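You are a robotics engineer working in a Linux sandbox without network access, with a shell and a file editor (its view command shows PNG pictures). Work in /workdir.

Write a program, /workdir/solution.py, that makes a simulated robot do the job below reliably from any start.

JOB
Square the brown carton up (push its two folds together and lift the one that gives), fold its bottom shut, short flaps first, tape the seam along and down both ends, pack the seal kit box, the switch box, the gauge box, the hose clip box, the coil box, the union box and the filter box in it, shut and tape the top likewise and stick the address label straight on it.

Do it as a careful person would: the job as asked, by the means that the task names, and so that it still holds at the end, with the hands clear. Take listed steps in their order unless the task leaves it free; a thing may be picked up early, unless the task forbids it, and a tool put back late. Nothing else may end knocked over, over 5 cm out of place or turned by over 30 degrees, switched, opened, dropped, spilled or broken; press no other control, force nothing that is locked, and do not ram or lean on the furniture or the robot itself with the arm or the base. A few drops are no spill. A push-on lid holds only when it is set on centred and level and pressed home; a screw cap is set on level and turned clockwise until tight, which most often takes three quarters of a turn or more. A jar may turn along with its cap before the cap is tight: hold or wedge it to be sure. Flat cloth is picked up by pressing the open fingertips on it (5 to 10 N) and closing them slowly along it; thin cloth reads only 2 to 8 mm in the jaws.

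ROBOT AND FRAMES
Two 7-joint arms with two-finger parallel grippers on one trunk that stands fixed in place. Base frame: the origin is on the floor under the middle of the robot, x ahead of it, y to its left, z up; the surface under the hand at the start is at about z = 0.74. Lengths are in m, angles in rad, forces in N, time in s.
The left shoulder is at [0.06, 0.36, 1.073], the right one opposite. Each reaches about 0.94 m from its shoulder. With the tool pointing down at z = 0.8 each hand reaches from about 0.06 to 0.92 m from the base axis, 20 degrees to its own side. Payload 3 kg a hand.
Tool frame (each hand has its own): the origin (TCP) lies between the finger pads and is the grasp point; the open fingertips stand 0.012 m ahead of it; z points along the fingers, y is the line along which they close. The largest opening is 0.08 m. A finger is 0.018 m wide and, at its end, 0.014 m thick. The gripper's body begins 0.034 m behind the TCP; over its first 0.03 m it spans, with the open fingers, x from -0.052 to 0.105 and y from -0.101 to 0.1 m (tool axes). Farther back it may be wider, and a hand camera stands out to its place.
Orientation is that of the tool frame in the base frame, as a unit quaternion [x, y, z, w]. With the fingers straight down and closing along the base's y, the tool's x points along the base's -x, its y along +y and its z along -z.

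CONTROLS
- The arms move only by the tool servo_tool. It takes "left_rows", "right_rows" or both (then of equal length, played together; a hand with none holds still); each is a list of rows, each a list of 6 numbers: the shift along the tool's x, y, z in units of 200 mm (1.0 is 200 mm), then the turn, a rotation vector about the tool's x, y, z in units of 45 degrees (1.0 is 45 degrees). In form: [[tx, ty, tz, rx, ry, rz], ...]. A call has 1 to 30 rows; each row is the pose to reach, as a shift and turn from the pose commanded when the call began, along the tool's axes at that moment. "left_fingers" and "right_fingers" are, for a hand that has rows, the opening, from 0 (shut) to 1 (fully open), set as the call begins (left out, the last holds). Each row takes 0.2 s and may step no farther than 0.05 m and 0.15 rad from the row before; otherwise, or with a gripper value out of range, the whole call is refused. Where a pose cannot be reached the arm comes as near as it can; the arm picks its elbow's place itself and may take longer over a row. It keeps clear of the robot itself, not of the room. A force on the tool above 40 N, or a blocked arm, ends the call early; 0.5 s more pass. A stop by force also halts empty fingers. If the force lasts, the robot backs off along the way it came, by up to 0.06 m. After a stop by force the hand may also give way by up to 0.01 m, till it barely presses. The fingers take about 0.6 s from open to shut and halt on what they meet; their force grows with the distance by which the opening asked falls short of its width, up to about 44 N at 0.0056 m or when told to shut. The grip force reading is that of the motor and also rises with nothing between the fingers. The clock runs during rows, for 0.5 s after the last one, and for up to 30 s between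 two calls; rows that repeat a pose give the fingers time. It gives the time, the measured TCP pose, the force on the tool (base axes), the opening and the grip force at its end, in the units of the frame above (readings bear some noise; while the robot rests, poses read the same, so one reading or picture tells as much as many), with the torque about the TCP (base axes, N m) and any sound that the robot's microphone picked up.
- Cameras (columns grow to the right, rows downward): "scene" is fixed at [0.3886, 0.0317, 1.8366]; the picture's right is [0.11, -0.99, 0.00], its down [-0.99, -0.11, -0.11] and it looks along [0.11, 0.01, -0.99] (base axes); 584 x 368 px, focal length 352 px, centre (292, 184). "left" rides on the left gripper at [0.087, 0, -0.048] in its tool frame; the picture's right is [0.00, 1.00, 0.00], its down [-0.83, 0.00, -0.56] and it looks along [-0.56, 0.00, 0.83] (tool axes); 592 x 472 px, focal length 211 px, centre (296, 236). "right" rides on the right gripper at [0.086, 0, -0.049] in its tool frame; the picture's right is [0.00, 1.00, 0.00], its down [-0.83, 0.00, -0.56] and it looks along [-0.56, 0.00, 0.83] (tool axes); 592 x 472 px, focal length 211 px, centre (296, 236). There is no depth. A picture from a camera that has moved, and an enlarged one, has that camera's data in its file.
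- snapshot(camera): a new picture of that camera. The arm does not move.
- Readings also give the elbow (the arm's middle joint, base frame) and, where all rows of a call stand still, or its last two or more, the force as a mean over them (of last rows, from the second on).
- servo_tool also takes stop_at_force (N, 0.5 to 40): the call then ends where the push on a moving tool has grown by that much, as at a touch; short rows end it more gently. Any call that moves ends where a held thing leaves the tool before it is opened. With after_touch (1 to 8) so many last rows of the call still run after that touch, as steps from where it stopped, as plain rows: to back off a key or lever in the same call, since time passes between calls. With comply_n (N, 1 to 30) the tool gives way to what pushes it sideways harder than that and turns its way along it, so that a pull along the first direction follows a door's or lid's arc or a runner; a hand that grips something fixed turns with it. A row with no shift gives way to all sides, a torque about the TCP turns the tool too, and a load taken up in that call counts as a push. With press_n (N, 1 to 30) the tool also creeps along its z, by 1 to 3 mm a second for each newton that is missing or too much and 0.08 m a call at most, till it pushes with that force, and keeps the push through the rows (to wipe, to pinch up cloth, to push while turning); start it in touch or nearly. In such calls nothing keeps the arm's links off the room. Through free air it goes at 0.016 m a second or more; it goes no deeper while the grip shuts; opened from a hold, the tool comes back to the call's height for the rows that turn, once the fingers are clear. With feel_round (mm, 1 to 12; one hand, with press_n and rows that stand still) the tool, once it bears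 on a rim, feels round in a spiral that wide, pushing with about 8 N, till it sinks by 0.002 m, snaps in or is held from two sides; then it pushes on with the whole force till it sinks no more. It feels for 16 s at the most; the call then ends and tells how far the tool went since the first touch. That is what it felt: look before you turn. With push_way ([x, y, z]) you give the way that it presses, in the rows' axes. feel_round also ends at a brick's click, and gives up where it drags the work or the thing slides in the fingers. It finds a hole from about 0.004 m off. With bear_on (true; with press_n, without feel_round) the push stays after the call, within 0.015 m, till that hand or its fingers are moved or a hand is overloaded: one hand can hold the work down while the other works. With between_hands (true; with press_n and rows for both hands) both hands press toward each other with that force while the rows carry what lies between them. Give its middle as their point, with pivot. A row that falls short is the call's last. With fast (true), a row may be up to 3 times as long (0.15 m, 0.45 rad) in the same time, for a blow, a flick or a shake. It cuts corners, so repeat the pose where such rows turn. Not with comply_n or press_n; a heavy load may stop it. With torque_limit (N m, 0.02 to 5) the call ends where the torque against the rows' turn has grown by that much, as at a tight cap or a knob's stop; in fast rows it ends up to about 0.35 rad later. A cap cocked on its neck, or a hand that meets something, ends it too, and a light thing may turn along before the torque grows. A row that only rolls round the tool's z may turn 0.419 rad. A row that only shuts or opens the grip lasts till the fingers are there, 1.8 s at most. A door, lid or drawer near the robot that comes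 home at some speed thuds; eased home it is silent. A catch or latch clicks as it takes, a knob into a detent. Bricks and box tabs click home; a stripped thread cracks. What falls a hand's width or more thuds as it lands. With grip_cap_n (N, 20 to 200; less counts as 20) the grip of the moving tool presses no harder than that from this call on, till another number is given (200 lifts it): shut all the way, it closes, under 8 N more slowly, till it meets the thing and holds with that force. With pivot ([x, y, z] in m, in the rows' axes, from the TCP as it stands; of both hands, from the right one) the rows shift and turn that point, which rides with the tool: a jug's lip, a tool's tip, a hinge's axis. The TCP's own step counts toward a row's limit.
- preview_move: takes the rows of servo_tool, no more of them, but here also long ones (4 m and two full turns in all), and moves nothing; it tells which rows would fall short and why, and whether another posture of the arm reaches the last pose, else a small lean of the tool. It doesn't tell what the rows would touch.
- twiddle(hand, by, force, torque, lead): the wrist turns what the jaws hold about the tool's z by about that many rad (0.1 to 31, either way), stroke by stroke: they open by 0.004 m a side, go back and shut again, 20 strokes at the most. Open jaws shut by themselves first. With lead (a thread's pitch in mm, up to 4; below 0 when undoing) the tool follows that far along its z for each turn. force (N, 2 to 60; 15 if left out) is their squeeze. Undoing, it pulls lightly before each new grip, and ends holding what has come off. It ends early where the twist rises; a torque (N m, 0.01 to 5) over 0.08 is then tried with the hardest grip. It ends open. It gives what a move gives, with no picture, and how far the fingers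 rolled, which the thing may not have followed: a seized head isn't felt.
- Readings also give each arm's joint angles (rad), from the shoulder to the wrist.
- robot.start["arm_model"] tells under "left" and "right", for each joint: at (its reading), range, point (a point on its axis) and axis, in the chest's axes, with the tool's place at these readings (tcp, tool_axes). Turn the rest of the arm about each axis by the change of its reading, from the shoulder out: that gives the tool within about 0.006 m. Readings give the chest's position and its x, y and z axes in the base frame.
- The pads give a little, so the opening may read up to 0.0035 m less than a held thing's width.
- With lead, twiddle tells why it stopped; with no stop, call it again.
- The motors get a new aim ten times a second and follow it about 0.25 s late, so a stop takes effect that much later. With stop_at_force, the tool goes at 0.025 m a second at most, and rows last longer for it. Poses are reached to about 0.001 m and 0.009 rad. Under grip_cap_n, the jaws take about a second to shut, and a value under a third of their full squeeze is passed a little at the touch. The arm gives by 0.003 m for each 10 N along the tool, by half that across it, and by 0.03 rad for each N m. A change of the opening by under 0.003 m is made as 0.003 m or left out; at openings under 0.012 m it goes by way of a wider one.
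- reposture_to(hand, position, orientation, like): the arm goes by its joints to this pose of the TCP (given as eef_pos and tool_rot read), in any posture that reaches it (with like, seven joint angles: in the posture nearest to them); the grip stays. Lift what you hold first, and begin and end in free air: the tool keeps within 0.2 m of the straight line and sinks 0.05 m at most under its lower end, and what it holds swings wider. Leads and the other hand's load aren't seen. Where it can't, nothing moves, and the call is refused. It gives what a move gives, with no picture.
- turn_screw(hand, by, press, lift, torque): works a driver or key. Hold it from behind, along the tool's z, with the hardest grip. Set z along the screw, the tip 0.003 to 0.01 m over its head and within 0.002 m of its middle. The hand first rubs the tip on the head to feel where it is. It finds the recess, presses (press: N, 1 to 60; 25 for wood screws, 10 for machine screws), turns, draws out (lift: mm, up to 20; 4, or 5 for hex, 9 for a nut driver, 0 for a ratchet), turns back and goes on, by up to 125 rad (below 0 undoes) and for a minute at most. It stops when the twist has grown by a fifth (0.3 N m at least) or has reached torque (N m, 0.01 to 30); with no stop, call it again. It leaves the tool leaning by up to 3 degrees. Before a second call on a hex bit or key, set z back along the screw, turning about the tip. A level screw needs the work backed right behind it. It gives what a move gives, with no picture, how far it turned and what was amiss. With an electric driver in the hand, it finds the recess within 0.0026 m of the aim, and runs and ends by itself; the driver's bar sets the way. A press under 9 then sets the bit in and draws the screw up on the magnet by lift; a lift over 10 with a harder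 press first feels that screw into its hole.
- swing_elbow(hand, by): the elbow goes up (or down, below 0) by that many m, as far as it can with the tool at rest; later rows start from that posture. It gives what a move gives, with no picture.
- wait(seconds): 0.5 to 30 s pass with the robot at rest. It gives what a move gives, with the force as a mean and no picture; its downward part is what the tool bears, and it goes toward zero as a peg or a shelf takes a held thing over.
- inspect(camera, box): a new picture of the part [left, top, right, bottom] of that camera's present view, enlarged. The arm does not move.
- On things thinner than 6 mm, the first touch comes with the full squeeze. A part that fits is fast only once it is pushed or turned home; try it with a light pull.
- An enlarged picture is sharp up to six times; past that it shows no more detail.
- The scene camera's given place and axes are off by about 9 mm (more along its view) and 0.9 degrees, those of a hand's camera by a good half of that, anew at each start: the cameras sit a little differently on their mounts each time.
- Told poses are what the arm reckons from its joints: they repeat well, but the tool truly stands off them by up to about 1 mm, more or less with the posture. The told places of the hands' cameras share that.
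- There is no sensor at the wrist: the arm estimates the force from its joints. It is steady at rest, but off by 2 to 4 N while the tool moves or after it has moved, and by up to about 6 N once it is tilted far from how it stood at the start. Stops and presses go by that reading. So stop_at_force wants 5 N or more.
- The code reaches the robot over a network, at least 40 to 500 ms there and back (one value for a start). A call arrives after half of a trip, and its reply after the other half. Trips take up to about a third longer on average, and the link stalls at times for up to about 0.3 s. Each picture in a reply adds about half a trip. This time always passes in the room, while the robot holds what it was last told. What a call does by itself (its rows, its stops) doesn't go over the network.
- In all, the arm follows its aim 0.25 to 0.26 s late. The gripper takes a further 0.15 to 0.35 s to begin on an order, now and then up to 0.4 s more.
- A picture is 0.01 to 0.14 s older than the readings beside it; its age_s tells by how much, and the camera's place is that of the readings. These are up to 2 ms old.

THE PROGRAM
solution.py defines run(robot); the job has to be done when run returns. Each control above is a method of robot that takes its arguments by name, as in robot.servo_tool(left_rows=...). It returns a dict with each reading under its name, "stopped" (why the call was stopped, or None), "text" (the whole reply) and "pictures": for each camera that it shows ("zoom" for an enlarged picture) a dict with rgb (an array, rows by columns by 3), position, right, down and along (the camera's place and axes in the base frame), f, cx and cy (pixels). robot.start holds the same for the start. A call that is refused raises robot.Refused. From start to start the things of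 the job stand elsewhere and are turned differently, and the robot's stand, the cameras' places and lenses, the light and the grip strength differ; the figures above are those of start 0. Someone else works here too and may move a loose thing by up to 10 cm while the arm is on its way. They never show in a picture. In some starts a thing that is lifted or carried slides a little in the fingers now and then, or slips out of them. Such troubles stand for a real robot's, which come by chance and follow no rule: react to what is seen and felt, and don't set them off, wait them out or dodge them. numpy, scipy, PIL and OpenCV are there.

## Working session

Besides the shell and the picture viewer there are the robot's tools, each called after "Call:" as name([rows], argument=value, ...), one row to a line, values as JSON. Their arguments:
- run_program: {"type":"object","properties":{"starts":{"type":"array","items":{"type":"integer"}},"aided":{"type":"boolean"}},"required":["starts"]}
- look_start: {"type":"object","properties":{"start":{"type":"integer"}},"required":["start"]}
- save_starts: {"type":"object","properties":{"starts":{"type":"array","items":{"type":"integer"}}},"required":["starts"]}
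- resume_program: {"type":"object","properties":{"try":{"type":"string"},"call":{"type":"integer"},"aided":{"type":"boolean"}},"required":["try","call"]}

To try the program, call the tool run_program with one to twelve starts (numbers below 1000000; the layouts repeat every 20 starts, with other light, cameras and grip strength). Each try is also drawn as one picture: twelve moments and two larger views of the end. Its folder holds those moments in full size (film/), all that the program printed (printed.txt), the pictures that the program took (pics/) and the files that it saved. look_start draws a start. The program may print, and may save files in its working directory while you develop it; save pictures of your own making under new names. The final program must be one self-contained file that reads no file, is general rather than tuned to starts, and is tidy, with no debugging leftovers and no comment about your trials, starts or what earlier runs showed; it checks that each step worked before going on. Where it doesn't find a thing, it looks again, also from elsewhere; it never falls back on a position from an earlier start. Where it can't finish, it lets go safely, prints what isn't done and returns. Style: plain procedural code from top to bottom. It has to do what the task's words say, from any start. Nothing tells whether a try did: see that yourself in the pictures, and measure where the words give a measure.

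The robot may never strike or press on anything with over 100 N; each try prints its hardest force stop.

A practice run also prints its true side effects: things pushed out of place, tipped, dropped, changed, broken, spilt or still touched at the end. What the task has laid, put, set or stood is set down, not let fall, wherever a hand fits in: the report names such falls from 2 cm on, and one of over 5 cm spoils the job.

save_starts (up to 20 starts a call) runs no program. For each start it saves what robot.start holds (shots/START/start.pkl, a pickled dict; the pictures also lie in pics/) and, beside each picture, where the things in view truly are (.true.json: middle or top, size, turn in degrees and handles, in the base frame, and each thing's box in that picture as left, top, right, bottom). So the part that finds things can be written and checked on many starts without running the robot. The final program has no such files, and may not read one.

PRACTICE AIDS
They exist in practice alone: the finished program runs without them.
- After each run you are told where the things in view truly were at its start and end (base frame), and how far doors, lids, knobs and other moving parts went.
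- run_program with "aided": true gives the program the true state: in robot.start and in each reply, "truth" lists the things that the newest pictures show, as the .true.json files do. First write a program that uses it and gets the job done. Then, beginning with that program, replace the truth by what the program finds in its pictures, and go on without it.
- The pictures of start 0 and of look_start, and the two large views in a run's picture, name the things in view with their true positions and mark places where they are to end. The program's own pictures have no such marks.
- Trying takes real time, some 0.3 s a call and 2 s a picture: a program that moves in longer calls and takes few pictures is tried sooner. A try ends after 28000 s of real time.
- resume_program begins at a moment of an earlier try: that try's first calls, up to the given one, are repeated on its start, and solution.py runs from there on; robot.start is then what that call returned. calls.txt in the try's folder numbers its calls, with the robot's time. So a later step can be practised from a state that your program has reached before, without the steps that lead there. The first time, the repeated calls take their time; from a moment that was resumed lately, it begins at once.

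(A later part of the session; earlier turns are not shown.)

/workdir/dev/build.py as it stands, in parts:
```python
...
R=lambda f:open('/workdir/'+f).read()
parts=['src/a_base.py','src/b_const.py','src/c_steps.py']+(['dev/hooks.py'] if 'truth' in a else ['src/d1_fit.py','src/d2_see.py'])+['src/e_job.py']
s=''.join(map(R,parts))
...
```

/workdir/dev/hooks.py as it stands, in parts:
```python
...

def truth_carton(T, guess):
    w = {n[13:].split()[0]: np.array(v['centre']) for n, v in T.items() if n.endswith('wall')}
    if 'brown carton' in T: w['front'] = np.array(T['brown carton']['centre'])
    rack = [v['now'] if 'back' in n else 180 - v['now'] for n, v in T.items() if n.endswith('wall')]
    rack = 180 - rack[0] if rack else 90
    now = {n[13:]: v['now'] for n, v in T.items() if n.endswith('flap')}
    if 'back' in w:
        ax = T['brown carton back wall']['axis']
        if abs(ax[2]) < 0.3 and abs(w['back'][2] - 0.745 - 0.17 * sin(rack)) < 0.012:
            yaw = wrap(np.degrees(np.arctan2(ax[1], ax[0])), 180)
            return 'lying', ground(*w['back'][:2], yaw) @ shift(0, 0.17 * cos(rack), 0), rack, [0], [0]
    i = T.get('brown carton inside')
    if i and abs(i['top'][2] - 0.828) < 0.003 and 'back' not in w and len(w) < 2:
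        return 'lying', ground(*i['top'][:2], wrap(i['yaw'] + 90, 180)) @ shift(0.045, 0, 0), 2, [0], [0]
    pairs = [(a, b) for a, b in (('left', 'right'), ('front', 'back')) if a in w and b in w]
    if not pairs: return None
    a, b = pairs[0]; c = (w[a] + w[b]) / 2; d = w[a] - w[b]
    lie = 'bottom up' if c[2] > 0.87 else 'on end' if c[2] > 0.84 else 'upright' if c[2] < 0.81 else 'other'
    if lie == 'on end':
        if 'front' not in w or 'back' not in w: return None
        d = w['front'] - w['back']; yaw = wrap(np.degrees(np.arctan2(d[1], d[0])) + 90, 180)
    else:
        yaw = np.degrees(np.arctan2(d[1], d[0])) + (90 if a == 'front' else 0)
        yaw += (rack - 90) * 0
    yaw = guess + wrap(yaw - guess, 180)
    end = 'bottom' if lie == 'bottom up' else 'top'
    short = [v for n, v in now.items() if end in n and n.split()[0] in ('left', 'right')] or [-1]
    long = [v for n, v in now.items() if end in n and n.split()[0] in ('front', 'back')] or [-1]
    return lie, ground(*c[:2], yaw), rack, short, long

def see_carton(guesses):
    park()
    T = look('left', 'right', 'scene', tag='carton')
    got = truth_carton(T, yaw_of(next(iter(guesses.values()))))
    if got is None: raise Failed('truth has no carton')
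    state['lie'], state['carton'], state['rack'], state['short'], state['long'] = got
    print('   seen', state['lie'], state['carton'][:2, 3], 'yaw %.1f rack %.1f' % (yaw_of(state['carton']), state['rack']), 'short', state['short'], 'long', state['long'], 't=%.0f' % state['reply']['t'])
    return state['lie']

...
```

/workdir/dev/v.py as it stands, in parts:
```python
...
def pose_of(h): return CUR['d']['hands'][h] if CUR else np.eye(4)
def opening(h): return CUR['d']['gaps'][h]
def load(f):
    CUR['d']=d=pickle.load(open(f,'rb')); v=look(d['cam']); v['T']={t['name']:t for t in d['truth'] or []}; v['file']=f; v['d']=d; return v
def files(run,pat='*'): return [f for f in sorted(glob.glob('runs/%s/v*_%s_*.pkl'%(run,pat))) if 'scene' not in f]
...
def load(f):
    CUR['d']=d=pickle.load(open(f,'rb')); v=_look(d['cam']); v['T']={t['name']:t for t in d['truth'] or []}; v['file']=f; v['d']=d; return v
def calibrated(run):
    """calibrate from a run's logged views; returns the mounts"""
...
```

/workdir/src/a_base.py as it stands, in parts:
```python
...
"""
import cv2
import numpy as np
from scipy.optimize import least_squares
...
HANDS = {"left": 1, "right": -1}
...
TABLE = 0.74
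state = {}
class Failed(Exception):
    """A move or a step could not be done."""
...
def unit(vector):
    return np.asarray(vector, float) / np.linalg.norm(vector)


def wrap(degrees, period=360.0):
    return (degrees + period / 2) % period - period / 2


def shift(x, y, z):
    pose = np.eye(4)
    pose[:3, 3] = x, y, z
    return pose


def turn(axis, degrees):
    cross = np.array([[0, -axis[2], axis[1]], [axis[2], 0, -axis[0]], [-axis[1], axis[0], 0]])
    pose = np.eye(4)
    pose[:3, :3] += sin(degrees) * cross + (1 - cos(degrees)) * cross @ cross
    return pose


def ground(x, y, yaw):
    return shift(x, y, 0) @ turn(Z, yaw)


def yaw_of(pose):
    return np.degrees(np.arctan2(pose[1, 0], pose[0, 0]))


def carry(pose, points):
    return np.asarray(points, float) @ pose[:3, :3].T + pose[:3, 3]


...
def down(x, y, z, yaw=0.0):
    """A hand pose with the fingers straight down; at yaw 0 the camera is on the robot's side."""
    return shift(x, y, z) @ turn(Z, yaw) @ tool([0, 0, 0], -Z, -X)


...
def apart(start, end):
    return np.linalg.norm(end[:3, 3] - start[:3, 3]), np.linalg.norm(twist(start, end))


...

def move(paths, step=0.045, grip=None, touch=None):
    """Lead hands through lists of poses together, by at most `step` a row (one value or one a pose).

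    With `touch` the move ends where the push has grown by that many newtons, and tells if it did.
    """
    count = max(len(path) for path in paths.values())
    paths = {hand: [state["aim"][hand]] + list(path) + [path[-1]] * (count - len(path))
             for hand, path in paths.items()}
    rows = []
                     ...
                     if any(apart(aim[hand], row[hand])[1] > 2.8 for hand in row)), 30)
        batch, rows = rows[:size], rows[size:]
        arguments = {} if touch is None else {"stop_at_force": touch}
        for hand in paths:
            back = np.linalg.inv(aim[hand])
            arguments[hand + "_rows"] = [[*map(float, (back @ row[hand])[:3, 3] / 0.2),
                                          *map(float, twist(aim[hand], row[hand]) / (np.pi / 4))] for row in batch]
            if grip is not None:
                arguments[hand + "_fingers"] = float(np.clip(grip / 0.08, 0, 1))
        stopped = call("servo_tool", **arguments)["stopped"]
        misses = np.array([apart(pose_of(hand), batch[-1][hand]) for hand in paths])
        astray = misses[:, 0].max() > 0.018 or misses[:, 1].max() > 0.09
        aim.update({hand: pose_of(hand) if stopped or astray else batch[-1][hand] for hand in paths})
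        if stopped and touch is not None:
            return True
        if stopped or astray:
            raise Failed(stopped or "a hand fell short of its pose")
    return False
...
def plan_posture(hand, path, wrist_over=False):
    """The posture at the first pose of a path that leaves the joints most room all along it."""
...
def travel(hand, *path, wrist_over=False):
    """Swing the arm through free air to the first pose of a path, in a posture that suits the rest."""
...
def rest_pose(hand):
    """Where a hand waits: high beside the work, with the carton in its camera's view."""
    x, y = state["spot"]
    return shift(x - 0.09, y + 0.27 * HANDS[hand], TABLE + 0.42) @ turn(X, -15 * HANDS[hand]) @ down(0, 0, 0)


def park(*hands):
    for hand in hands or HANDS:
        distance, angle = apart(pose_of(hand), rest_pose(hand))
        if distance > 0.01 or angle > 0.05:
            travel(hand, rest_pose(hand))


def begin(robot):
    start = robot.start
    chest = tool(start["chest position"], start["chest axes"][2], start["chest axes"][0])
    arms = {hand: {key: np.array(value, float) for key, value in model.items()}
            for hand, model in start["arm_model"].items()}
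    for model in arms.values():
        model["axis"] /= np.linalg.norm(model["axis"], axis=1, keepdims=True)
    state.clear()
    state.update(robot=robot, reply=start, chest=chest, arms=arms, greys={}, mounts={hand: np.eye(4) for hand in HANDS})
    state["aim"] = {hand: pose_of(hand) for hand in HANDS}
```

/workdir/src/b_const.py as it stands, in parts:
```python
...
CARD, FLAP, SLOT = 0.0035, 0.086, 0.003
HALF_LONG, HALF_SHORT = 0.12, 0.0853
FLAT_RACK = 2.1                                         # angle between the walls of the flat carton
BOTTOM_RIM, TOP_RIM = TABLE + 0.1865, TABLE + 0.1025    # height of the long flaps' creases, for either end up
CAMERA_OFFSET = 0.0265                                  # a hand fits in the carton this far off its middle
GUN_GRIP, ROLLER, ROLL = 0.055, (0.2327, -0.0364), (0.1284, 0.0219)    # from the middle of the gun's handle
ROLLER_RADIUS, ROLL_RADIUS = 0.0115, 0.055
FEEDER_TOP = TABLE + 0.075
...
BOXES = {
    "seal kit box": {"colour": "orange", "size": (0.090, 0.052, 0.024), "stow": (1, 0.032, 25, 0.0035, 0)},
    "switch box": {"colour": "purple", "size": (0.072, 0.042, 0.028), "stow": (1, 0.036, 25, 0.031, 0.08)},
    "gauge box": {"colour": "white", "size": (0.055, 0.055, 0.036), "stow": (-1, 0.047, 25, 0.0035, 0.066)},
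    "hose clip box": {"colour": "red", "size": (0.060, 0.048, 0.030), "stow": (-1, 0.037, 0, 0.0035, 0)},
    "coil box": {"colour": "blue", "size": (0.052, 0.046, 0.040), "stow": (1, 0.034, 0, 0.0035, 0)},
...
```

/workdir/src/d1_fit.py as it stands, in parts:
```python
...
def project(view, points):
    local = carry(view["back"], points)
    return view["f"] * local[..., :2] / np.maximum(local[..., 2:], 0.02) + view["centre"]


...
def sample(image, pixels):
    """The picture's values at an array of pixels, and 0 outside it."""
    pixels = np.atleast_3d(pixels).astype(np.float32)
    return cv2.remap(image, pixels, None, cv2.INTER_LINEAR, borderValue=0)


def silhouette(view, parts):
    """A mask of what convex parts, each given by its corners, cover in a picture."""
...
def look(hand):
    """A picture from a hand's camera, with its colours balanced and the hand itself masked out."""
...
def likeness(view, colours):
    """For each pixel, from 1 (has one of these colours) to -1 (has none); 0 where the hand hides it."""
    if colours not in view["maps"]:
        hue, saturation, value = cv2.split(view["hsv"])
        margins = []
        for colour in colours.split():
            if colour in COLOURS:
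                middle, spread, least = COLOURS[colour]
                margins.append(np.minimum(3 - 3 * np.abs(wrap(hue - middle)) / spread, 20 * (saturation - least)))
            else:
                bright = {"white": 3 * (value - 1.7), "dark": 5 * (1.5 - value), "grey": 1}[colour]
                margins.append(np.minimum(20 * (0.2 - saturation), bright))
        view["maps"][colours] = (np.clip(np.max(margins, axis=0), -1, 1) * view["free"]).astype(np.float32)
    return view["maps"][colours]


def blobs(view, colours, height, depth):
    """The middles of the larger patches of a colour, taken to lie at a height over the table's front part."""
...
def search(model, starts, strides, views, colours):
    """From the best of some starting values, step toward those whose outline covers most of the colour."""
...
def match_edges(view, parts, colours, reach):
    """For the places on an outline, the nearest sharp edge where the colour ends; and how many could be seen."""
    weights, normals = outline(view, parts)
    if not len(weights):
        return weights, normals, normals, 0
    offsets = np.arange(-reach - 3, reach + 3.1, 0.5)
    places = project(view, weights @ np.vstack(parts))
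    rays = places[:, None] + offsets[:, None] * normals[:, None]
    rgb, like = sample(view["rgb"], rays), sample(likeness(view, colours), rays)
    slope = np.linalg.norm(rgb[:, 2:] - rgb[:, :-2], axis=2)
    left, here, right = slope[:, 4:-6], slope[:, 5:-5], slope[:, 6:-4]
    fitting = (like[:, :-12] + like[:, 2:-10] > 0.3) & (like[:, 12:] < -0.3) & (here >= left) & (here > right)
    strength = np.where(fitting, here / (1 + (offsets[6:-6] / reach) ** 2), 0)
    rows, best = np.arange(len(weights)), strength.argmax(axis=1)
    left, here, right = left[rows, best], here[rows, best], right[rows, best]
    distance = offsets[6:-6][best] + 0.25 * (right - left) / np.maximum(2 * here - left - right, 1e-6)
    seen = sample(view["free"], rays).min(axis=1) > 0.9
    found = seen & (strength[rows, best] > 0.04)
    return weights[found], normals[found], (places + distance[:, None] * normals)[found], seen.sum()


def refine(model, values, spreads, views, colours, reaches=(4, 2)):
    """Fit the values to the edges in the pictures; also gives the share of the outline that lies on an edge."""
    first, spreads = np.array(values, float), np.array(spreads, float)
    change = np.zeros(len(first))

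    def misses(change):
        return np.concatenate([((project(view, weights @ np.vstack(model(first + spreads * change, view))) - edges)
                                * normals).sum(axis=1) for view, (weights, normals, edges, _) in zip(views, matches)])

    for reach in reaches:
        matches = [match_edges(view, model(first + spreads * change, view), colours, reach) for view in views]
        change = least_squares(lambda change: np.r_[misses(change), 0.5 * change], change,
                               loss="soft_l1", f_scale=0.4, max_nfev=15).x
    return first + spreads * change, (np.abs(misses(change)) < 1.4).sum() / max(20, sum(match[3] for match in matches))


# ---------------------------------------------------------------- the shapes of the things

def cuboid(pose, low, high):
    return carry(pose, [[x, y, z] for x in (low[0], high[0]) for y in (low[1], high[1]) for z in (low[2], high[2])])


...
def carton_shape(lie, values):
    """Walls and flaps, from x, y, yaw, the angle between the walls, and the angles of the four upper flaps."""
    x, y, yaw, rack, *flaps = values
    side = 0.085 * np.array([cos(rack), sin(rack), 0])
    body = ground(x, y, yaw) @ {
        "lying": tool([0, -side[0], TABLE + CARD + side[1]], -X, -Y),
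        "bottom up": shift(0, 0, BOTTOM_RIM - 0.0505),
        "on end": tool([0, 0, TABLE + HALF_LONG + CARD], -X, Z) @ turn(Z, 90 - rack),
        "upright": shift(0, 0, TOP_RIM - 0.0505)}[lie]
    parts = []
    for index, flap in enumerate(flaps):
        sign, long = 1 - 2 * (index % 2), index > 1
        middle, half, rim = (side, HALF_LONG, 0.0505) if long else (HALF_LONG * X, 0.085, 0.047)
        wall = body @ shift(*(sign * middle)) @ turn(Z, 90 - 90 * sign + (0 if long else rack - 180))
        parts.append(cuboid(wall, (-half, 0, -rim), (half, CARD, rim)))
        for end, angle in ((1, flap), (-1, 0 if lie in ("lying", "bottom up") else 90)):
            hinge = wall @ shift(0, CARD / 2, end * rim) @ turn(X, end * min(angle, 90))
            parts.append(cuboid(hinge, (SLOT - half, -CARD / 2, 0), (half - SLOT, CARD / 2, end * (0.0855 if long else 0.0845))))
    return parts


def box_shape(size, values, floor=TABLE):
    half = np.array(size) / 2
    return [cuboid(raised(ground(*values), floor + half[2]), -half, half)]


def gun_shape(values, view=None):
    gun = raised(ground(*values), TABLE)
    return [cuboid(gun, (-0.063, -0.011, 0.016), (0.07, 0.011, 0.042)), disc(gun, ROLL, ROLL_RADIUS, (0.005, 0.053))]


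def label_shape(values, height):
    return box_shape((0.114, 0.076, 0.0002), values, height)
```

```bash
cd /workdir; python3 - <<'EOF'
s=open('src/b_const.py').read()
s=s.replace("(0.2327, -0.0364), (0.1284, 0.0219)    #","(0.2327, -0.0364), (0.13, 0.0265)    #").replace("ROLLER_RADIUS, ROLL_RADIUS = 0.0115, 0.055","ROLLER_RADIUS, ROLL_RADIUS = 0.0115, 0.0543")
open('src/b_const.py','w').write(s)
s=open('src/d1_fit.py').read()
s=s.replace("cuboid(gun, (-0.063, -0.011, 0.016), (0.07, 0.011, 0.042))","cuboid(gun, (-0.058, -0.011, 0.0143), (0.068, 0.011, 0.0437))").replace('"white": 3 * (value - 1.7)','"white": 4 * (value - 1.5)')
open('src/d1_fit.py','w').write(s)
EOF
cat > src/d2_see.py <<'EOF'


# ---------------------------------------------------------------- where to look from

def place_of(pose):
    return [pose[0, 3], pose[1, 3], yaw_of(pose)]


def overview(hand):
    """A picture from high over the hand's half of the table."""
    visit(hand, shift(0.36, 0.29 * HANDS[hand] - 0.05, TABLE + 0.45) @ turn(Y, -10) @ down(0, 0, 0))
    return look(hand)


def views_round(hand, point, yaws, height):
    """Pictures of a point on the table, one by one, from those of several sides that the arm gets to."""
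    for yaw in yaws:
        pose = ground(*point, yaw) @ down(0.086 - 0.5 * height, 0, TABLE + height)
        if plan_posture(hand, [pose])[0] > 0.05:
            with suppress(Failed):
                travel(hand, pose)
                yield look(hand)


def seek(name, finder, *sources):
    """Look for a thing in one picture after another till it is found."""
    for view in chain(*sources):
        pose = finder([view])
        if pose is not None:
            return pose
    raise Failed(f"the {name} is nowhere to be seen")


# ---------------------------------------------------------------- the table and the cameras

def calibrate():
    """Find how the cameras really sit on the hands, from pictures of the flat carton from several sides."""
    def mount(values):
        return shift(*values[:3]) @ turn(X, values[3]) @ turn(Y, values[4]) @ turn(Z, values[5])

    def flat(values, view=None):
        return carton_shape("lying", [*values[:3], FLAT_RACK, 0, 0, 0, 0])

    def as_seen(values, view):
        error = mount(values[3:9] if view["hand"] == "left" else values[9:])
        return carry(np.linalg.inv(error @ view["back"]) @ view["back"], flat(values))

    starts = [[x, y, yaw] for x in (0.4, 0.5, 0.6, 0.7) for y in (-0.2, -0.1, 0, 0.1) for yaw in (-25, 0, 25)]
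    views = [overview(hand) for hand in HANDS]
    place = search(flat, starts, (0.03, 0.03, 8), views, "card")
    middle = carry(ground(*place), [0, -0.085, 0])[:2]
    for hand, yaws in (("left", (-20, -75, -130)), ("right", (-15, 40, 90))):
        views += views_round(hand, middle, yaws, 0.3)
        views.append(overview(hand))
    values, _ = refine(as_seen, place.tolist() + [0] * 12, [0.02, 0.02, 5] + 2 * ([0.005] * 3 + [0.5] * 3),
                       views, "card", (10, 5, 2, 2))
    if min(edge_share(as_seen(values, view), view, "card") for view in views) < 0.5:
        raise Failed("the pictures of the flat carton do not agree")
    state["mounts"] = {"left": mount(values[3:9]), "right": mount(values[9:])}
    state.update(lie="lying", carton=ground(*values[:3]), rack=FLAT_RACK, flaps=np.zeros(4))


def see_table(views):
    """Find the table's front edge and left side, and the foot of the leaflet at its back."""
    xs, ys = np.arange(0.2, 1.05, 0.004), np.arange(-0.5, 0.8, 0.004)
    points = np.stack(np.meshgrid(xs, ys, [TABLE], indexing="ij"), axis=-1)[:, :, 0]
    top, white = (sum(sample(likeness(view, colours), project(view, points)) for view in views) > 0
                  for colours in ("dark card", "white"))
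    state["edge"] = xs[np.argmax(top[:, ys < 0.35].mean(axis=1) > 0.7)]
    front = (xs > state["edge"]) & (xs < state["edge"] + 0.35)
    state["side"] = ys[::-1][np.argmax(top[front].mean(axis=0)[::-1] > 0.6)]
    state["leaflet"] = xs[np.argmax((white[:, ys < 0.35].sum(axis=1) > 60) & (xs > state["edge"] + 0.3))]


# ---------------------------------------------------------------- the loose things

def find(model, groups, views, colours, least=0.55):
    """The best fit of a thing that lies on a level, from several groups of starts; None if none is good."""
    fits = [refine(model, search(model, starts, (0.008, 0.008, 8), views, colours), (0.005, 0.005, 6), views, colours)
            for starts in groups]
    values, share = max(fits, key=lambda fit: fit[1], default=(None, 0))
    return ground(*values) if share > least else None


def at_blobs(views, colours, height, depth, yaws):
    places = []
    for place in [place for view in views for place in blobs(view, colours, height, depth)]:
        if all(np.linalg.norm(place - other) > 0.02 for other in places):
            places.append(place)
    return [[[*place, yaw] for yaw in yaws] for place in places]


def find_box(name, views, near=None):
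    size, colour = BOXES[name]["size"], BOXES[name]["colour"]
    groups = [[place_of(near)]] if near is not None else at_blobs(
        views, colour, TABLE + size[2] / 2, state["leaflet"] - 0.015, range(0, 180, 20))
    return find(lambda values, view: box_shape(size, values), groups, views, colour)


def find_gun(views, near=None):
    groups = [[place_of(near)]] if near is not None else at_blobs(
        views, "blue", TABLE + 0.03, state["leaflet"], range(0, 360, 15))
    return find(gun_shape, groups, views, "blue tape")


def find_label(views, height, near=None):
    groups = [[place_of(near)]] if near is not None else at_blobs(
        views, "white", height, state["leaflet"] + 0.2, range(-90, 90, 15))
    label = find(lambda values, view: label_shape(values, height), groups, views, "white")
    return None if label is None else ground(*label[:2, 3], wrap(yaw_of(label), 180))


def still_there(name, old, new):
    if new is None or apart(old, new)[0] > 0.02 or apart(old, new)[1] > 0.25:
        raise Failed(f"the {name} is no longer where it was seen")
    return new


def box_field():
    return state["leaflet"] - 0.18, state["side"] - 0.33


def see_box(name):
    state["boxes"][name] = seek(
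        name, lambda views: find_box(name, views), map(overview, ["left"]),
        views_round("left", box_field(), (-90, -30, -150, 30), 0.36), map(overview, HANDS),
        views_round("right", (state["edge"] + 0.25, -0.35), (0, 70), 0.36), map(overview, ["right"]))


def confirm_box(name):
    old = state["boxes"][name]
    state["boxes"][name] = still_there(name, old, find_box(name, [look("left")], old))
    return state["boxes"][name]


def see_gun():
    field = state["edge"] + 0.2, state["gun"][1, 3] if "gun" in state else -0.45
    state["gun"] = seek("tape gun", find_gun, map(look, ["right"]), views_round("right", field, (0, 50, -50), 0.36),
                        map(overview, ["right"]))


def confirm_gun():
    state["gun"] = still_there("tape gun", state["gun"], find_gun([look("right")], state["gun"]))


def see_label():
    field = state["leaflet"] - 0.04, state["feeder"][1, 3] if "feeder" in state else -0.33
    state["label"] = state["feeder"] = seek("label", lambda views: find_label(views, FEEDER_TOP), map(look, ["right"]),
                                            views_round("right", field, (0, 40, -40), 0.33))


def confirm_label():
    state["label"] = still_there("label", state["label"], find_label([look("right")], FEEDER_TOP, state["label"]))


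def see_label_on_carton():
    """Whether the label lies flat on the carton's top, straight and within its edges."""
    label = find_label([look(hand) for hand in HANDS], TOP_RIM + CARD, state["carton"] @ shift(0, -0.044, 0))
    if label is None:
        return False
    state["label"], offset = label, np.linalg.inv(state["carton"]) @ label
    return abs(wrap(yaw_of(offset), 180)) < 8 and abs(offset[0, 3]) < 0.06 and abs(offset[1, 3]) < 0.054


# ---------------------------------------------------------------- the carton

def fit_carton(lie, places, views):
    """The carton's values in one lie that fit the pictures best, and the share of its outline that matches."""
    def model(values, view):
        return carton_shape(lie, values)

    racks = (FLAT_RACK, 45, 90, 130) if lie == "lying" else (90,)
    folds = [(0, 0, 0, 0)]
    if lie in ("bottom up", "upright"):
        folds += [(62, 62, 0, 0), (88, 88, 52, 52), (90, 90, 90, 90)]
    free = np.full(4, len(folds) > 1)
    found = [search(model, [[*place, rack, *fold] for place in places], [0.02, 0.02, 6] + [0] * 5, views, "card")
             for rack in racks for fold in folds]
    values = search(model, found, [0.005, 0.005, 2, 8 * (lie == "lying"), *(24 * free)], views, "card")
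    return refine(model, values, [0.005, 0.005, 2, 2, *(1 + 5 * free)], views, "card", (5, 3, 2))


def see_carton(guesses):
    """Look at the carton with both hands clear, first for the guessed lies and poses, then for any."""
    park()
    views = [look(hand) for hand in HANDS]
    fits = {lie: fit_carton(lie, [place_of(pose)], views) for lie, pose in guesses.items()}
    if max(share for _, share in fits.values()) < 0.65:
        views += [overview(hand) for hand in HANDS]
        x, y, _ = place_of(state["carton"])
        places = [(x + dx, y + dy, yaw) for dx in (-0.07, 0, 0.07) for dy in (-0.07, 0, 0.07) for yaw in range(-90, 90, 20)]
        fits = {lie: fit_carton(lie, places, views) for lie in guesses}
        park()
    lie = max(fits, key=lambda lie: fits[lie][1])
    values, share = fits[lie]
    if share < 0.5:
        raise Failed("the carton cannot be made out")
    state.update(lie=lie, carton=ground(*values[:3]), rack=values[3], flaps=np.minimum(values[4:], 90))
    return lie


def follow_carton(views):
    """Where these pictures put the carton, taken in the shape in which it was last seen."""
    def model(values, view):
        return carton_shape(state["lie"], [*values, state["rack"], *state["flaps"]])

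    old = place_of(state["carton"])
    new, share = refine(model, search(model, [old], (0.02, 0.02, 6), views, "card"), (0.004, 0.004, 2), views, "card")
    old, old_share = refine(model, old, (0.002, 0.002, 1), views, "card")
    return ground(*(new if share > old_share + 0.1 else old))


def confirm_carton(*hands):
    distance, angle = apart(state["carton"], follow_carton([look(hand) for hand in hands]))
    if distance > 0.008 or angle > 0.08:
        raise Failed("the carton is no longer where it was seen")


def see_inside(name):
    """Whether the box lies in the open carton."""
    lane, colour = BOXES[name]["stow"][0], BOXES[name]["colour"].replace("white", "grey")
    visit("left", state["carton"] @ down(0, lane * CAMERA_OFFSET, TABLE + 0.265, 90 * lane))
    view = look("left")
    state["carton"] = follow_carton([view, look("right")])
    inside = silhouette(view, [cuboid(state["carton"], (-0.115, -0.08, TABLE + 0.005), (0.115, 0.08, TABLE + 0.07))])
    patch = cv2.morphologyEx((likeness(view, colour) > 0) * inside, cv2.MORPH_CLOSE, np.ones((3, 3)))
    return cv2.morphologyEx(patch, cv2.MORPH_OPEN, np.ones((9, 9))).sum() > 250


def see_tape(rim):
    """Whether tape, richer in colour than the card beside it, lies along the seam and down both ends."""
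    carton, top = state["carton"], rim + CARD
    views = [look(hand) for hand in HANDS]
    views += islice(views_round("left", carry(carton, [0.12, 0, 0])[:2], (-115, -100), top - TABLE + 0.17), 1)
    park()
    strips = [(Z, [[x, y, top] for x in np.linspace(-0.105, 0.105, 15)]) for y in (-0.007, 0.007)]
    strips += [(end * X, [[end * (HALF_LONG + CARD), 0, top - z] for z in np.linspace(0.012, 0.032, 6)]) for end in (1, -1)]
    for normal, points in strips:
        richer = np.zeros(len(points))
        for view in views:
            facing = unit(carry(np.linalg.inv(view["back"] @ carton), [0, 0, 0]) - points[0]) @ normal
            left, middle, right = (sample(view["hsv"][..., 1] * view["free"],
                                          project(view, carry(carton, np.add(points, y * Y)))[None])[0] for y in (0.055, 0, -0.055))
            if facing > 0.15:
                richer = np.maximum(richer, middle - np.maximum(np.maximum(left, right), 0.38))
        if (richer > 0.1).mean() < 0.8:
            return False
    return True
EOF
python3 - <<'EOF'
s=open('/workdir/src/d1_fit.py').read()
a=s.index('def refine('); b=s.index('# ---------------------------------------------------------------- the shapes')
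s=s[:a]+'''def edge_misses(view, parts, weights, normals, edges):
    return ((project(view, weights @ np.vstack(parts)) - edges) * normals).sum(axis=1)


def edge_share(views, parts, colours):
    """The share of the outline that lies on an edge of the colour."""
    hits, seen = 0, 0
    for view in views:
        *match, count = match_edges(view, parts, colours, 2)
        hits, seen = hits + (np.abs(edge_misses(view, parts, *match)) < 1.4).sum(), seen + count
    return hits / max(seen, 20)


def refine(model, values, spreads, views, colours, reaches=(4, 2)):
    """Fit the values to the edges in the pictures; each value is expected within about its spread."""
    def misses(change):
        return np.concatenate([0.5 * change] + [edge_misses(view, model(values + spreads * change, view), *match[:3])
                                                for view, match in zip(views, matches)])

    values, spreads, change = np.array(values, float), np.array(spreads, float), np.zeros(len(values))
    for reach in reaches:
        matches = [match_edges(view, model(values + spreads * change, view), colours, reach) for view in views]
        change = least_squares(misses, change, loss="soft_l1", f_scale=0.4, max_nfev=15).x
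    values = values + spreads * change
    return values, edge_share(views, model(values, views[0]), colours)


'''+s[b:]
s=s.replace("        return weights, normals, normals, 0\n","        return weights, normals, normals, 0\n")
open('/workdir/src/d1_fit.py','w').write(s)
s=open('/workdir/src/d2_see.py').read()
s=s.replace('edge_share(as_seen(values, view), view, "card")','edge_share([view], as_seen(values, view), "card")')
open('/workdir/src/d2_see.py','w').write(s)

s=open('/workdir/src/a_base.py').read()
s=s.replace('import cv2\n','from contextlib import suppress\nfrom itertools import chain, islice\n\nimport cv2\n')
s=s.replace('''def park(*hands):
    for hand in hands or HANDS:
        distance, angle = apart(pose_of(hand), rest_pose(hand))
        if distance > 0.01 or angle > 0.05:
            travel(hand, rest_pose(hand))
''','''def visit(hand, pose):
    distance, angle = apart(pose_of(hand), pose)
    if distance > 0.012 or angle > 0.06:
        travel(hand, pose)


def park(*hands):
    for hand in hands or HANDS:
        visit(hand, rest_pose(hand))
''')
s=s.replace('''def move(paths,''','''def holds(hand):
    """Whether the fingers are shut on something."""
    return state["grips"][hand] == 0 and opening(hand) > 0.008


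def move(paths,''')
s=s.replace('''                arguments[hand + "_fingers"] = float(np.clip(grip / 0.08, 0, 1))
''','''                arguments[hand + "_fingers"] = state["grips"][hand] = float(np.clip(grip / 0.08, 0, 1))
''')
s=s.replace('''    state.update(robot=robot, reply=start, chest=chest, arms=arms, greys={}, mounts={hand: np.eye(4) for hand in HANDS})
''','''    state.update(robot=robot, reply=start, chest=chest, arms=arms, spot=(0.5, -0.1), greys={}, boxes={},
                 grips=dict.fromkeys(HANDS, 1.0), mounts=dict.fromkeys(HANDS, np.eye(4)))
''')
open('/workdir/src/a_base.py','w').write(s)
EOF
cat > /tmp/a.py <<'EOF'
exec(open('/workdir/dev/v.py').read())
src=open('dev/hooks.py').read(); exec(src[src.index('def truth_carton'):src.index('def see_carton')])
calibrated('065_start6'); np.set_printoptions(precision=2,suppress=True,linewidth=190)
F=files('065_start6','carton')
for a,b in list(zip(F[::2],F[1::2]))[:13]:
    V=[load(a),load(b)]; print(V[0]['d']['n'],end=' ')
    x,y=0.5,-0.12; places=[(x+dx,y+dy,yaw) for dx in(-0.07,0,0.07) for dy in(-0.07,0,0.07) for yaw in range(-90,90,20)]
    t=time.time()
    for lie in ('lying','bottom up','on end','upright'):
        v,q=fit_carton(lie,places,V); print(lie,'%.2f'%q,v if q>0.6 else '',end=' | ')
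    print('%.1fs'%(time.time()-t))
state['carton']=ground(0.5,-0.147,-20)
for f in files('065_start6','inside*'):
    if 'right' in f: continue
    w=load(f); inside=silhouette(w,[cuboid(state['carton'],(-0.115,-0.08,TABLE+0.005),(0.115,0.08,TABLE+0.07))]); o=[]
    for n in BOXES:
        patch=cv2.morphologyEx((likeness(w,BOXES[n]['colour'].replace('white','grey'))>0)*inside,cv2.MORPH_CLOSE,np.ones((3,3)))
        o.append(int(cv2.morphologyEx(patch,cv2.MORPH_OPEN,np.ones((9,9))).sum()))
    print(f[-26:],o)
EOF
python3 /tmp/a.py
```

```text
Traceback (most recent call last):
  File "/tmp/a.py", line 1, in <module>
    exec(open('/workdir/dev/v.py').read())
    ~~~~^^^^^^^^^^^^^^^^^^^^^^^^^^^^^^^^^^
  File "<string>", line 5, in <module>
  File "e_job", line 250, in <module>
NameError: name 'survey' is not defined
```

```bash
cd /workdir && wc -l src/*.py dev/*.py && cat src/a_base.py
```

```text
   276 src/a_base.py
    72 src/b_const.py
   416 src/c_steps.py
   234 src/d1_fit.py
   248 src/d2_see.py
   272 src/e_job.py
    15 dev/build.py
    26 dev/collect.py
    13 dev/grid.py
   116 dev/hooks.py
    14 dev/inhand.py
    53 dev/kin.py
    49 dev/kinlib.py
    28 dev/layouts.py
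   132 dev/lib0.py
   256 dev/loc.py
    58 dev/log.py
    17 dev/mont.py
    26 dev/o.py
     7 dev/off.py
    22 dev/p1.py
    12 dev/p10.py
    25 dev/p11.py
     4 dev/p12.py
    12 dev/p13.py
    10 dev/p14.py
     5 dev/p15.py
     8 dev/p16.py
    50 dev/p17.py
    35 dev/p18.py
    33 dev/p19.py
    26 dev/p2.py
    60 dev/p20.py
    26 dev/p21.py
    47 dev/p3.py
    18 dev/p4.py
    20 dev/p5.py
    16 dev/p6.py
    19 dev/p7.py
    18 dev/p8.py
     4 dev/p9.py
    11 dev/pv.py
   176 dev/steps.py
    34 dev/tour.py
    13 dev/tri.py
    65 dev/v.py
  3097 total
"""Square a carton, tape its bottom, pack seven boxes, tape its top and label it.

Poses are 4 x 4 matrices in the base frame, lengths are in metres and angles in degrees.
The carton's frame lies on the floor under its middle, with x along the seam and z up.
"""
from contextlib import suppress
from itertools import chain, islice

import cv2
import numpy as np
from scipy.optimize import least_squares
from scipy.spatial.transform import Rotation

HANDS = {"left": 1, "right": -1}
X, Y, Z = np.eye(3)
TABLE = 0.74
state = {}


class Failed(Exception):
    """A move or a step could not be done."""


# ---------------------------------------------------------------- geometry

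def sin(degrees):
    return np.sin(np.radians(degrees))


def cos(degrees):
    return np.cos(np.radians(degrees))


def unit(vector):
    return np.asarray(vector, float) / np.linalg.norm(vector)


def wrap(degrees, period=360.0):
    return (degrees + period / 2) % period - period / 2


def shift(x, y, z):
    pose = np.eye(4)
    pose[:3, 3] = x, y, z
    return pose


def turn(axis, degrees):
    cross = np.array([[0, -axis[2], axis[1]], [axis[2], 0, -axis[0]], [-axis[1], axis[0], 0]])
    pose = np.eye(4)
    pose[:3, :3] += sin(degrees) * cross + (1 - cos(degrees)) * cross @ cross
    return pose


def ground(x, y, yaw):
    return shift(x, y, 0) @ turn(Z, yaw)


def yaw_of(pose):
    return np.degrees(np.arctan2(pose[1, 0], pose[0, 0]))


def carry(pose, points):
    return np.asarray(points, float) @ pose[:3, :3].T + pose[:3, 3]


def raised(pose, height):
    return shift(0, 0, height) @ pose


def tool(position, along, camera):
    """A hand pose with the fingers pointing along one direction and the camera toward another."""
    z = unit(along)
    y = unit(np.cross(z, camera))
    pose = shift(*position)
    pose[:3, :3] = np.column_stack([np.cross(y, z), y, z])
    return pose


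def down(x, y, z, yaw=0.0):
    """A hand pose with the fingers straight down; at yaw 0 the camera is on the robot's side."""
    return shift(x, y, z) @ turn(Z, yaw) @ tool([0, 0, 0], -Z, -X)


def twist(start, end):
    """The rotation vector from one pose to another, in the axes of the first."""
    return Rotation.from_matrix(start[:3, :3].T @ end[:3, :3]).as_rotvec()


def apart(start, end):
    return np.linalg.norm(end[:3, 3] - start[:3, 3]), np.linalg.norm(twist(start, end))


def blend(start, end, part):
    pose = shift(*(start[:3, 3] + part * (end[:3, 3] - start[:3, 3])))
    pose[:3, :3] = start[:3, :3] @ Rotation.from_rotvec(part * twist(start, end)).as_matrix()
    return pose


def steps(first, last, count):
    return np.linspace(first, last, count + 1)[1:]


# ---------------------------------------------------------------- arms

def call(control, **arguments):
    try:
        reply = getattr(state["robot"], control)(**arguments)
    except state["robot"].Refused as refusal:
        raise Failed(f"the robot refused a move ({refusal})") from refusal
    state["reply"] = {**state["reply"], **reply}
    return reply


def pose_of(hand):
    pose = shift(*state["reply"][hand + "_eef_pos"])
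    pose[:3, :3] = Rotation.from_quat(state["reply"][hand + "_tool_rot"]).as_matrix()
    return pose


def opening(hand):
    return state["reply"][hand + "_gripper_width"]


def force_on(hand):
    return np.array(state["reply"][hand + "_ft_force"], float)


def holds(hand):
    """Whether the fingers are shut on something."""
    return state["grips"][hand] == 0 and opening(hand) > 0.008


def move(paths, step=0.045, grip=None, touch=None):
    """Lead hands through lists of poses together, by at most `step` a row (one value or one a pose).

    With `touch` the move ends where the push has grown by that many newtons, and tells if it did.
    """
    count = max(len(path) for path in paths.values())
    paths = {hand: [state["aim"][hand]] + list(path) + [path[-1]] * (count - len(path))
             for hand, path in paths.items()}
    rows = []
    for index, limit in enumerate(np.broadcast_to(step, count)):
        gaps = np.array([apart(path[index], path[index + 1]) for path in paths.values()])
        pieces = int(np.ceil(max(1, gaps[:, 0].max() / limit, gaps[:, 1].max() / min(0.14, 14 * limit))))
        rows += [{hand: blend(path[index], path[index + 1], part) for hand, path in paths.items()}
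                 for part in steps(0, 1, pieces)]
    while rows:
        aim = state["aim"]
        size = next((index for index, row in enumerate(rows[:30])
                     if any(apart(aim[hand], row[hand])[1] > 2.8 for hand in row)), 30)
        batch, rows = rows[:size], rows[size:]
        arguments = {} if touch is None else {"stop_at_force": touch}
        for hand in paths:
            back = np.linalg.inv(aim[hand])
            arguments[hand + "_rows"] = [[*map(float, (back @ row[hand])[:3, 3] / 0.2),
                                          *map(float, twist(aim[hand], row[hand]) / (np.pi / 4))] for row in batch]
            if grip is not None:
                arguments[hand + "_fingers"] = state["grips"][hand] = float(np.clip(grip / 0.08, 0, 1))
        stopped = call("servo_tool", **arguments)["stopped"]
        misses = np.array([apart(pose_of(hand), batch[-1][hand]) for hand in paths])
        astray = misses[:, 0].max() > 0.018 or misses[:, 1].max() > 0.09
        aim.update({hand: pose_of(hand) if stopped or astray else batch[-1][hand] for hand in paths})
        if stopped and touch is not None:
            return True
        if stopped or astray:
            raise Failed(stopped or "a hand fell short of its pose")
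    return False


def go(hand, *poses, **options):
    return move({hand: poses or [state["aim"][hand]]}, **options)


def set_grip(hand, width):
    go(hand, *[state["aim"][hand]] * 4, grip=width)


def arm_chain(hand, joints):
    """The hand's pose at these joint angles (rad), and how it changes with each of them."""
    model, chest = state["arms"][hand], state["chest"]
    pose, points, axes = chest, [], []
    for point, axis, change in zip(model["point"], model["axis"], joints - model["at"]):
        points.append(carry(pose, point))
        axes.append(pose[:3, :3] @ axis)
        swing = turn(axis, np.degrees(change))
        swing[:3, 3] = point - swing[:3, :3] @ point
        pose = pose @ swing
    pose = pose @ tool(model["tcp"], model["tool_axes"][2], model["tool_axes"][0])
    axes = np.array(axes)
    return pose, np.vstack([np.cross(axes, pose[:3, 3] - points).T, 0.3 * axes.T])


def solve_arm(hand, goal, joints, rounds, pull):
    """Joint angles near the given ones that reach a pose, and how much room they leave (below 0: none)."""
    low, high = state["arms"][hand]["range"].T
    for remaining in range(rounds, -1, -1):
        pose, slopes = arm_chain(hand, joints)
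        error = np.r_[goal[:3, 3] - pose[:3, 3], 0.3 * pose[:3, :3] @ twist(pose, goal)]
        if not remaining:
            break
        inverse = slopes.T @ np.linalg.inv(slopes @ slopes.T + 1e-4 * np.eye(6))
        change = inverse @ error
        if remaining > 3:
            strain = 3 * ((2 * joints - low - high) / (high - low)) ** 5 + joints * np.eye(7)[2]
            change -= pull * (np.eye(7) - inverse @ slopes) @ strain
        joints = np.clip(joints + change / max(1, np.abs(change).max() / 0.3), low, high)
    room = min(np.minimum(joints - low, high - joints).min(), 5 * np.linalg.svd(slopes)[1][-1], 0.45)
    return joints, room if np.linalg.norm(error) < 0.003 else -np.linalg.norm(error)


def plan_posture(hand, path, wrist_over=False):
    """The posture at the first pose of a path that leaves the joints most room all along it."""
    seeds = [[0.3, 0.3, 0, 2, forearm, 1.2, roll] for forearm in (0, 1.5, -1.5) for roll in (-2.5, -0.8, 1.0)]
    if wrist_over:
        seeds += [[1.2, 1.2, -1.15, 1.9, 2.5, 0.6, -3], [0, 0.7, 0.1, 1.9, -2.2, 0.5, 0.9], [1, 1.2, -1, 2, 0, -0.2, -0.5]]
    best, tried = (-9.0, -9.0, None), []
    for seed in seeds:
        first, room = solve_arm(hand, path[0], np.array(seed, float), 30, 0.02 if wrist_over else 0.15)
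        if room < 0 or any(np.abs(first - other).max() < 0.3 for other in tried):
            continue
        tried.append(first)
        joints = first
        for start, end in zip(path, path[1:]):
            distance, angle = apart(start, end)
            for part in steps(0, 1, 1 + int(max(distance / 0.1, angle / 0.4))):
                joints, here = solve_arm(hand, blend(start, end, part), joints, 5, 0.1)
                room = min(room, here)
        merit = room - 0.04 * abs(first[2]) - 0.02 * abs(first[4]) - 0.01 * abs(first[6] + 0.8)
        if merit > best[0]:
            best = merit, room, first
    return best[1:]


def travel(hand, *path, wrist_over=False):
    """Swing the arm through free air to the first pose of a path, in a posture that suits the rest."""
    joints = plan_posture(hand, path, wrist_over)[1]
    if joints is None:
        raise Failed(f"the {hand} arm cannot reach its place")
    quaternion = Rotation.from_matrix(path[0][:3, :3]).as_quat()
    stopped = call("reposture_to", hand=hand, position=path[0][:3, 3].tolist(),
                   orientation=quaternion.tolist(), like=joints.tolist())["stopped"]
    state["aim"][hand] = pose_of(hand)
    if stopped:
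        raise Failed(stopped)


def rest_pose(hand):
    """Where a hand waits: high beside the work, with the carton in its camera's view."""
    x, y = state["spot"]
    return shift(x - 0.09, y + 0.27 * HANDS[hand], TABLE + 0.42) @ turn(X, -15 * HANDS[hand]) @ down(0, 0, 0)


def visit(hand, pose):
    distance, angle = apart(pose_of(hand), pose)
    if distance > 0.012 or angle > 0.06:
        travel(hand, pose)


def park(*hands):
    for hand in hands or HANDS:
        visit(hand, rest_pose(hand))


def begin(robot):
    start = robot.start
    chest = tool(start["chest position"], start["chest axes"][2], start["chest axes"][0])
    arms = {hand: {key: np.array(value, float) for key, value in model.items()}
            for hand, model in start["arm_model"].items()}
    for model in arms.values():
        model["axis"] /= np.linalg.norm(model["axis"], axis=1, keepdims=True)
    state.clear()
    state.update(robot=robot, reply=start, chest=chest, arms=arms, spot=(0.5, -0.1), greys={}, boxes={},
                 grips=dict.fromkeys(HANDS, 1.0), mounts=dict.fromkeys(HANDS, np.eye(4)))
    state["aim"] = {hand: pose_of(hand) for hand in HANDS}
```

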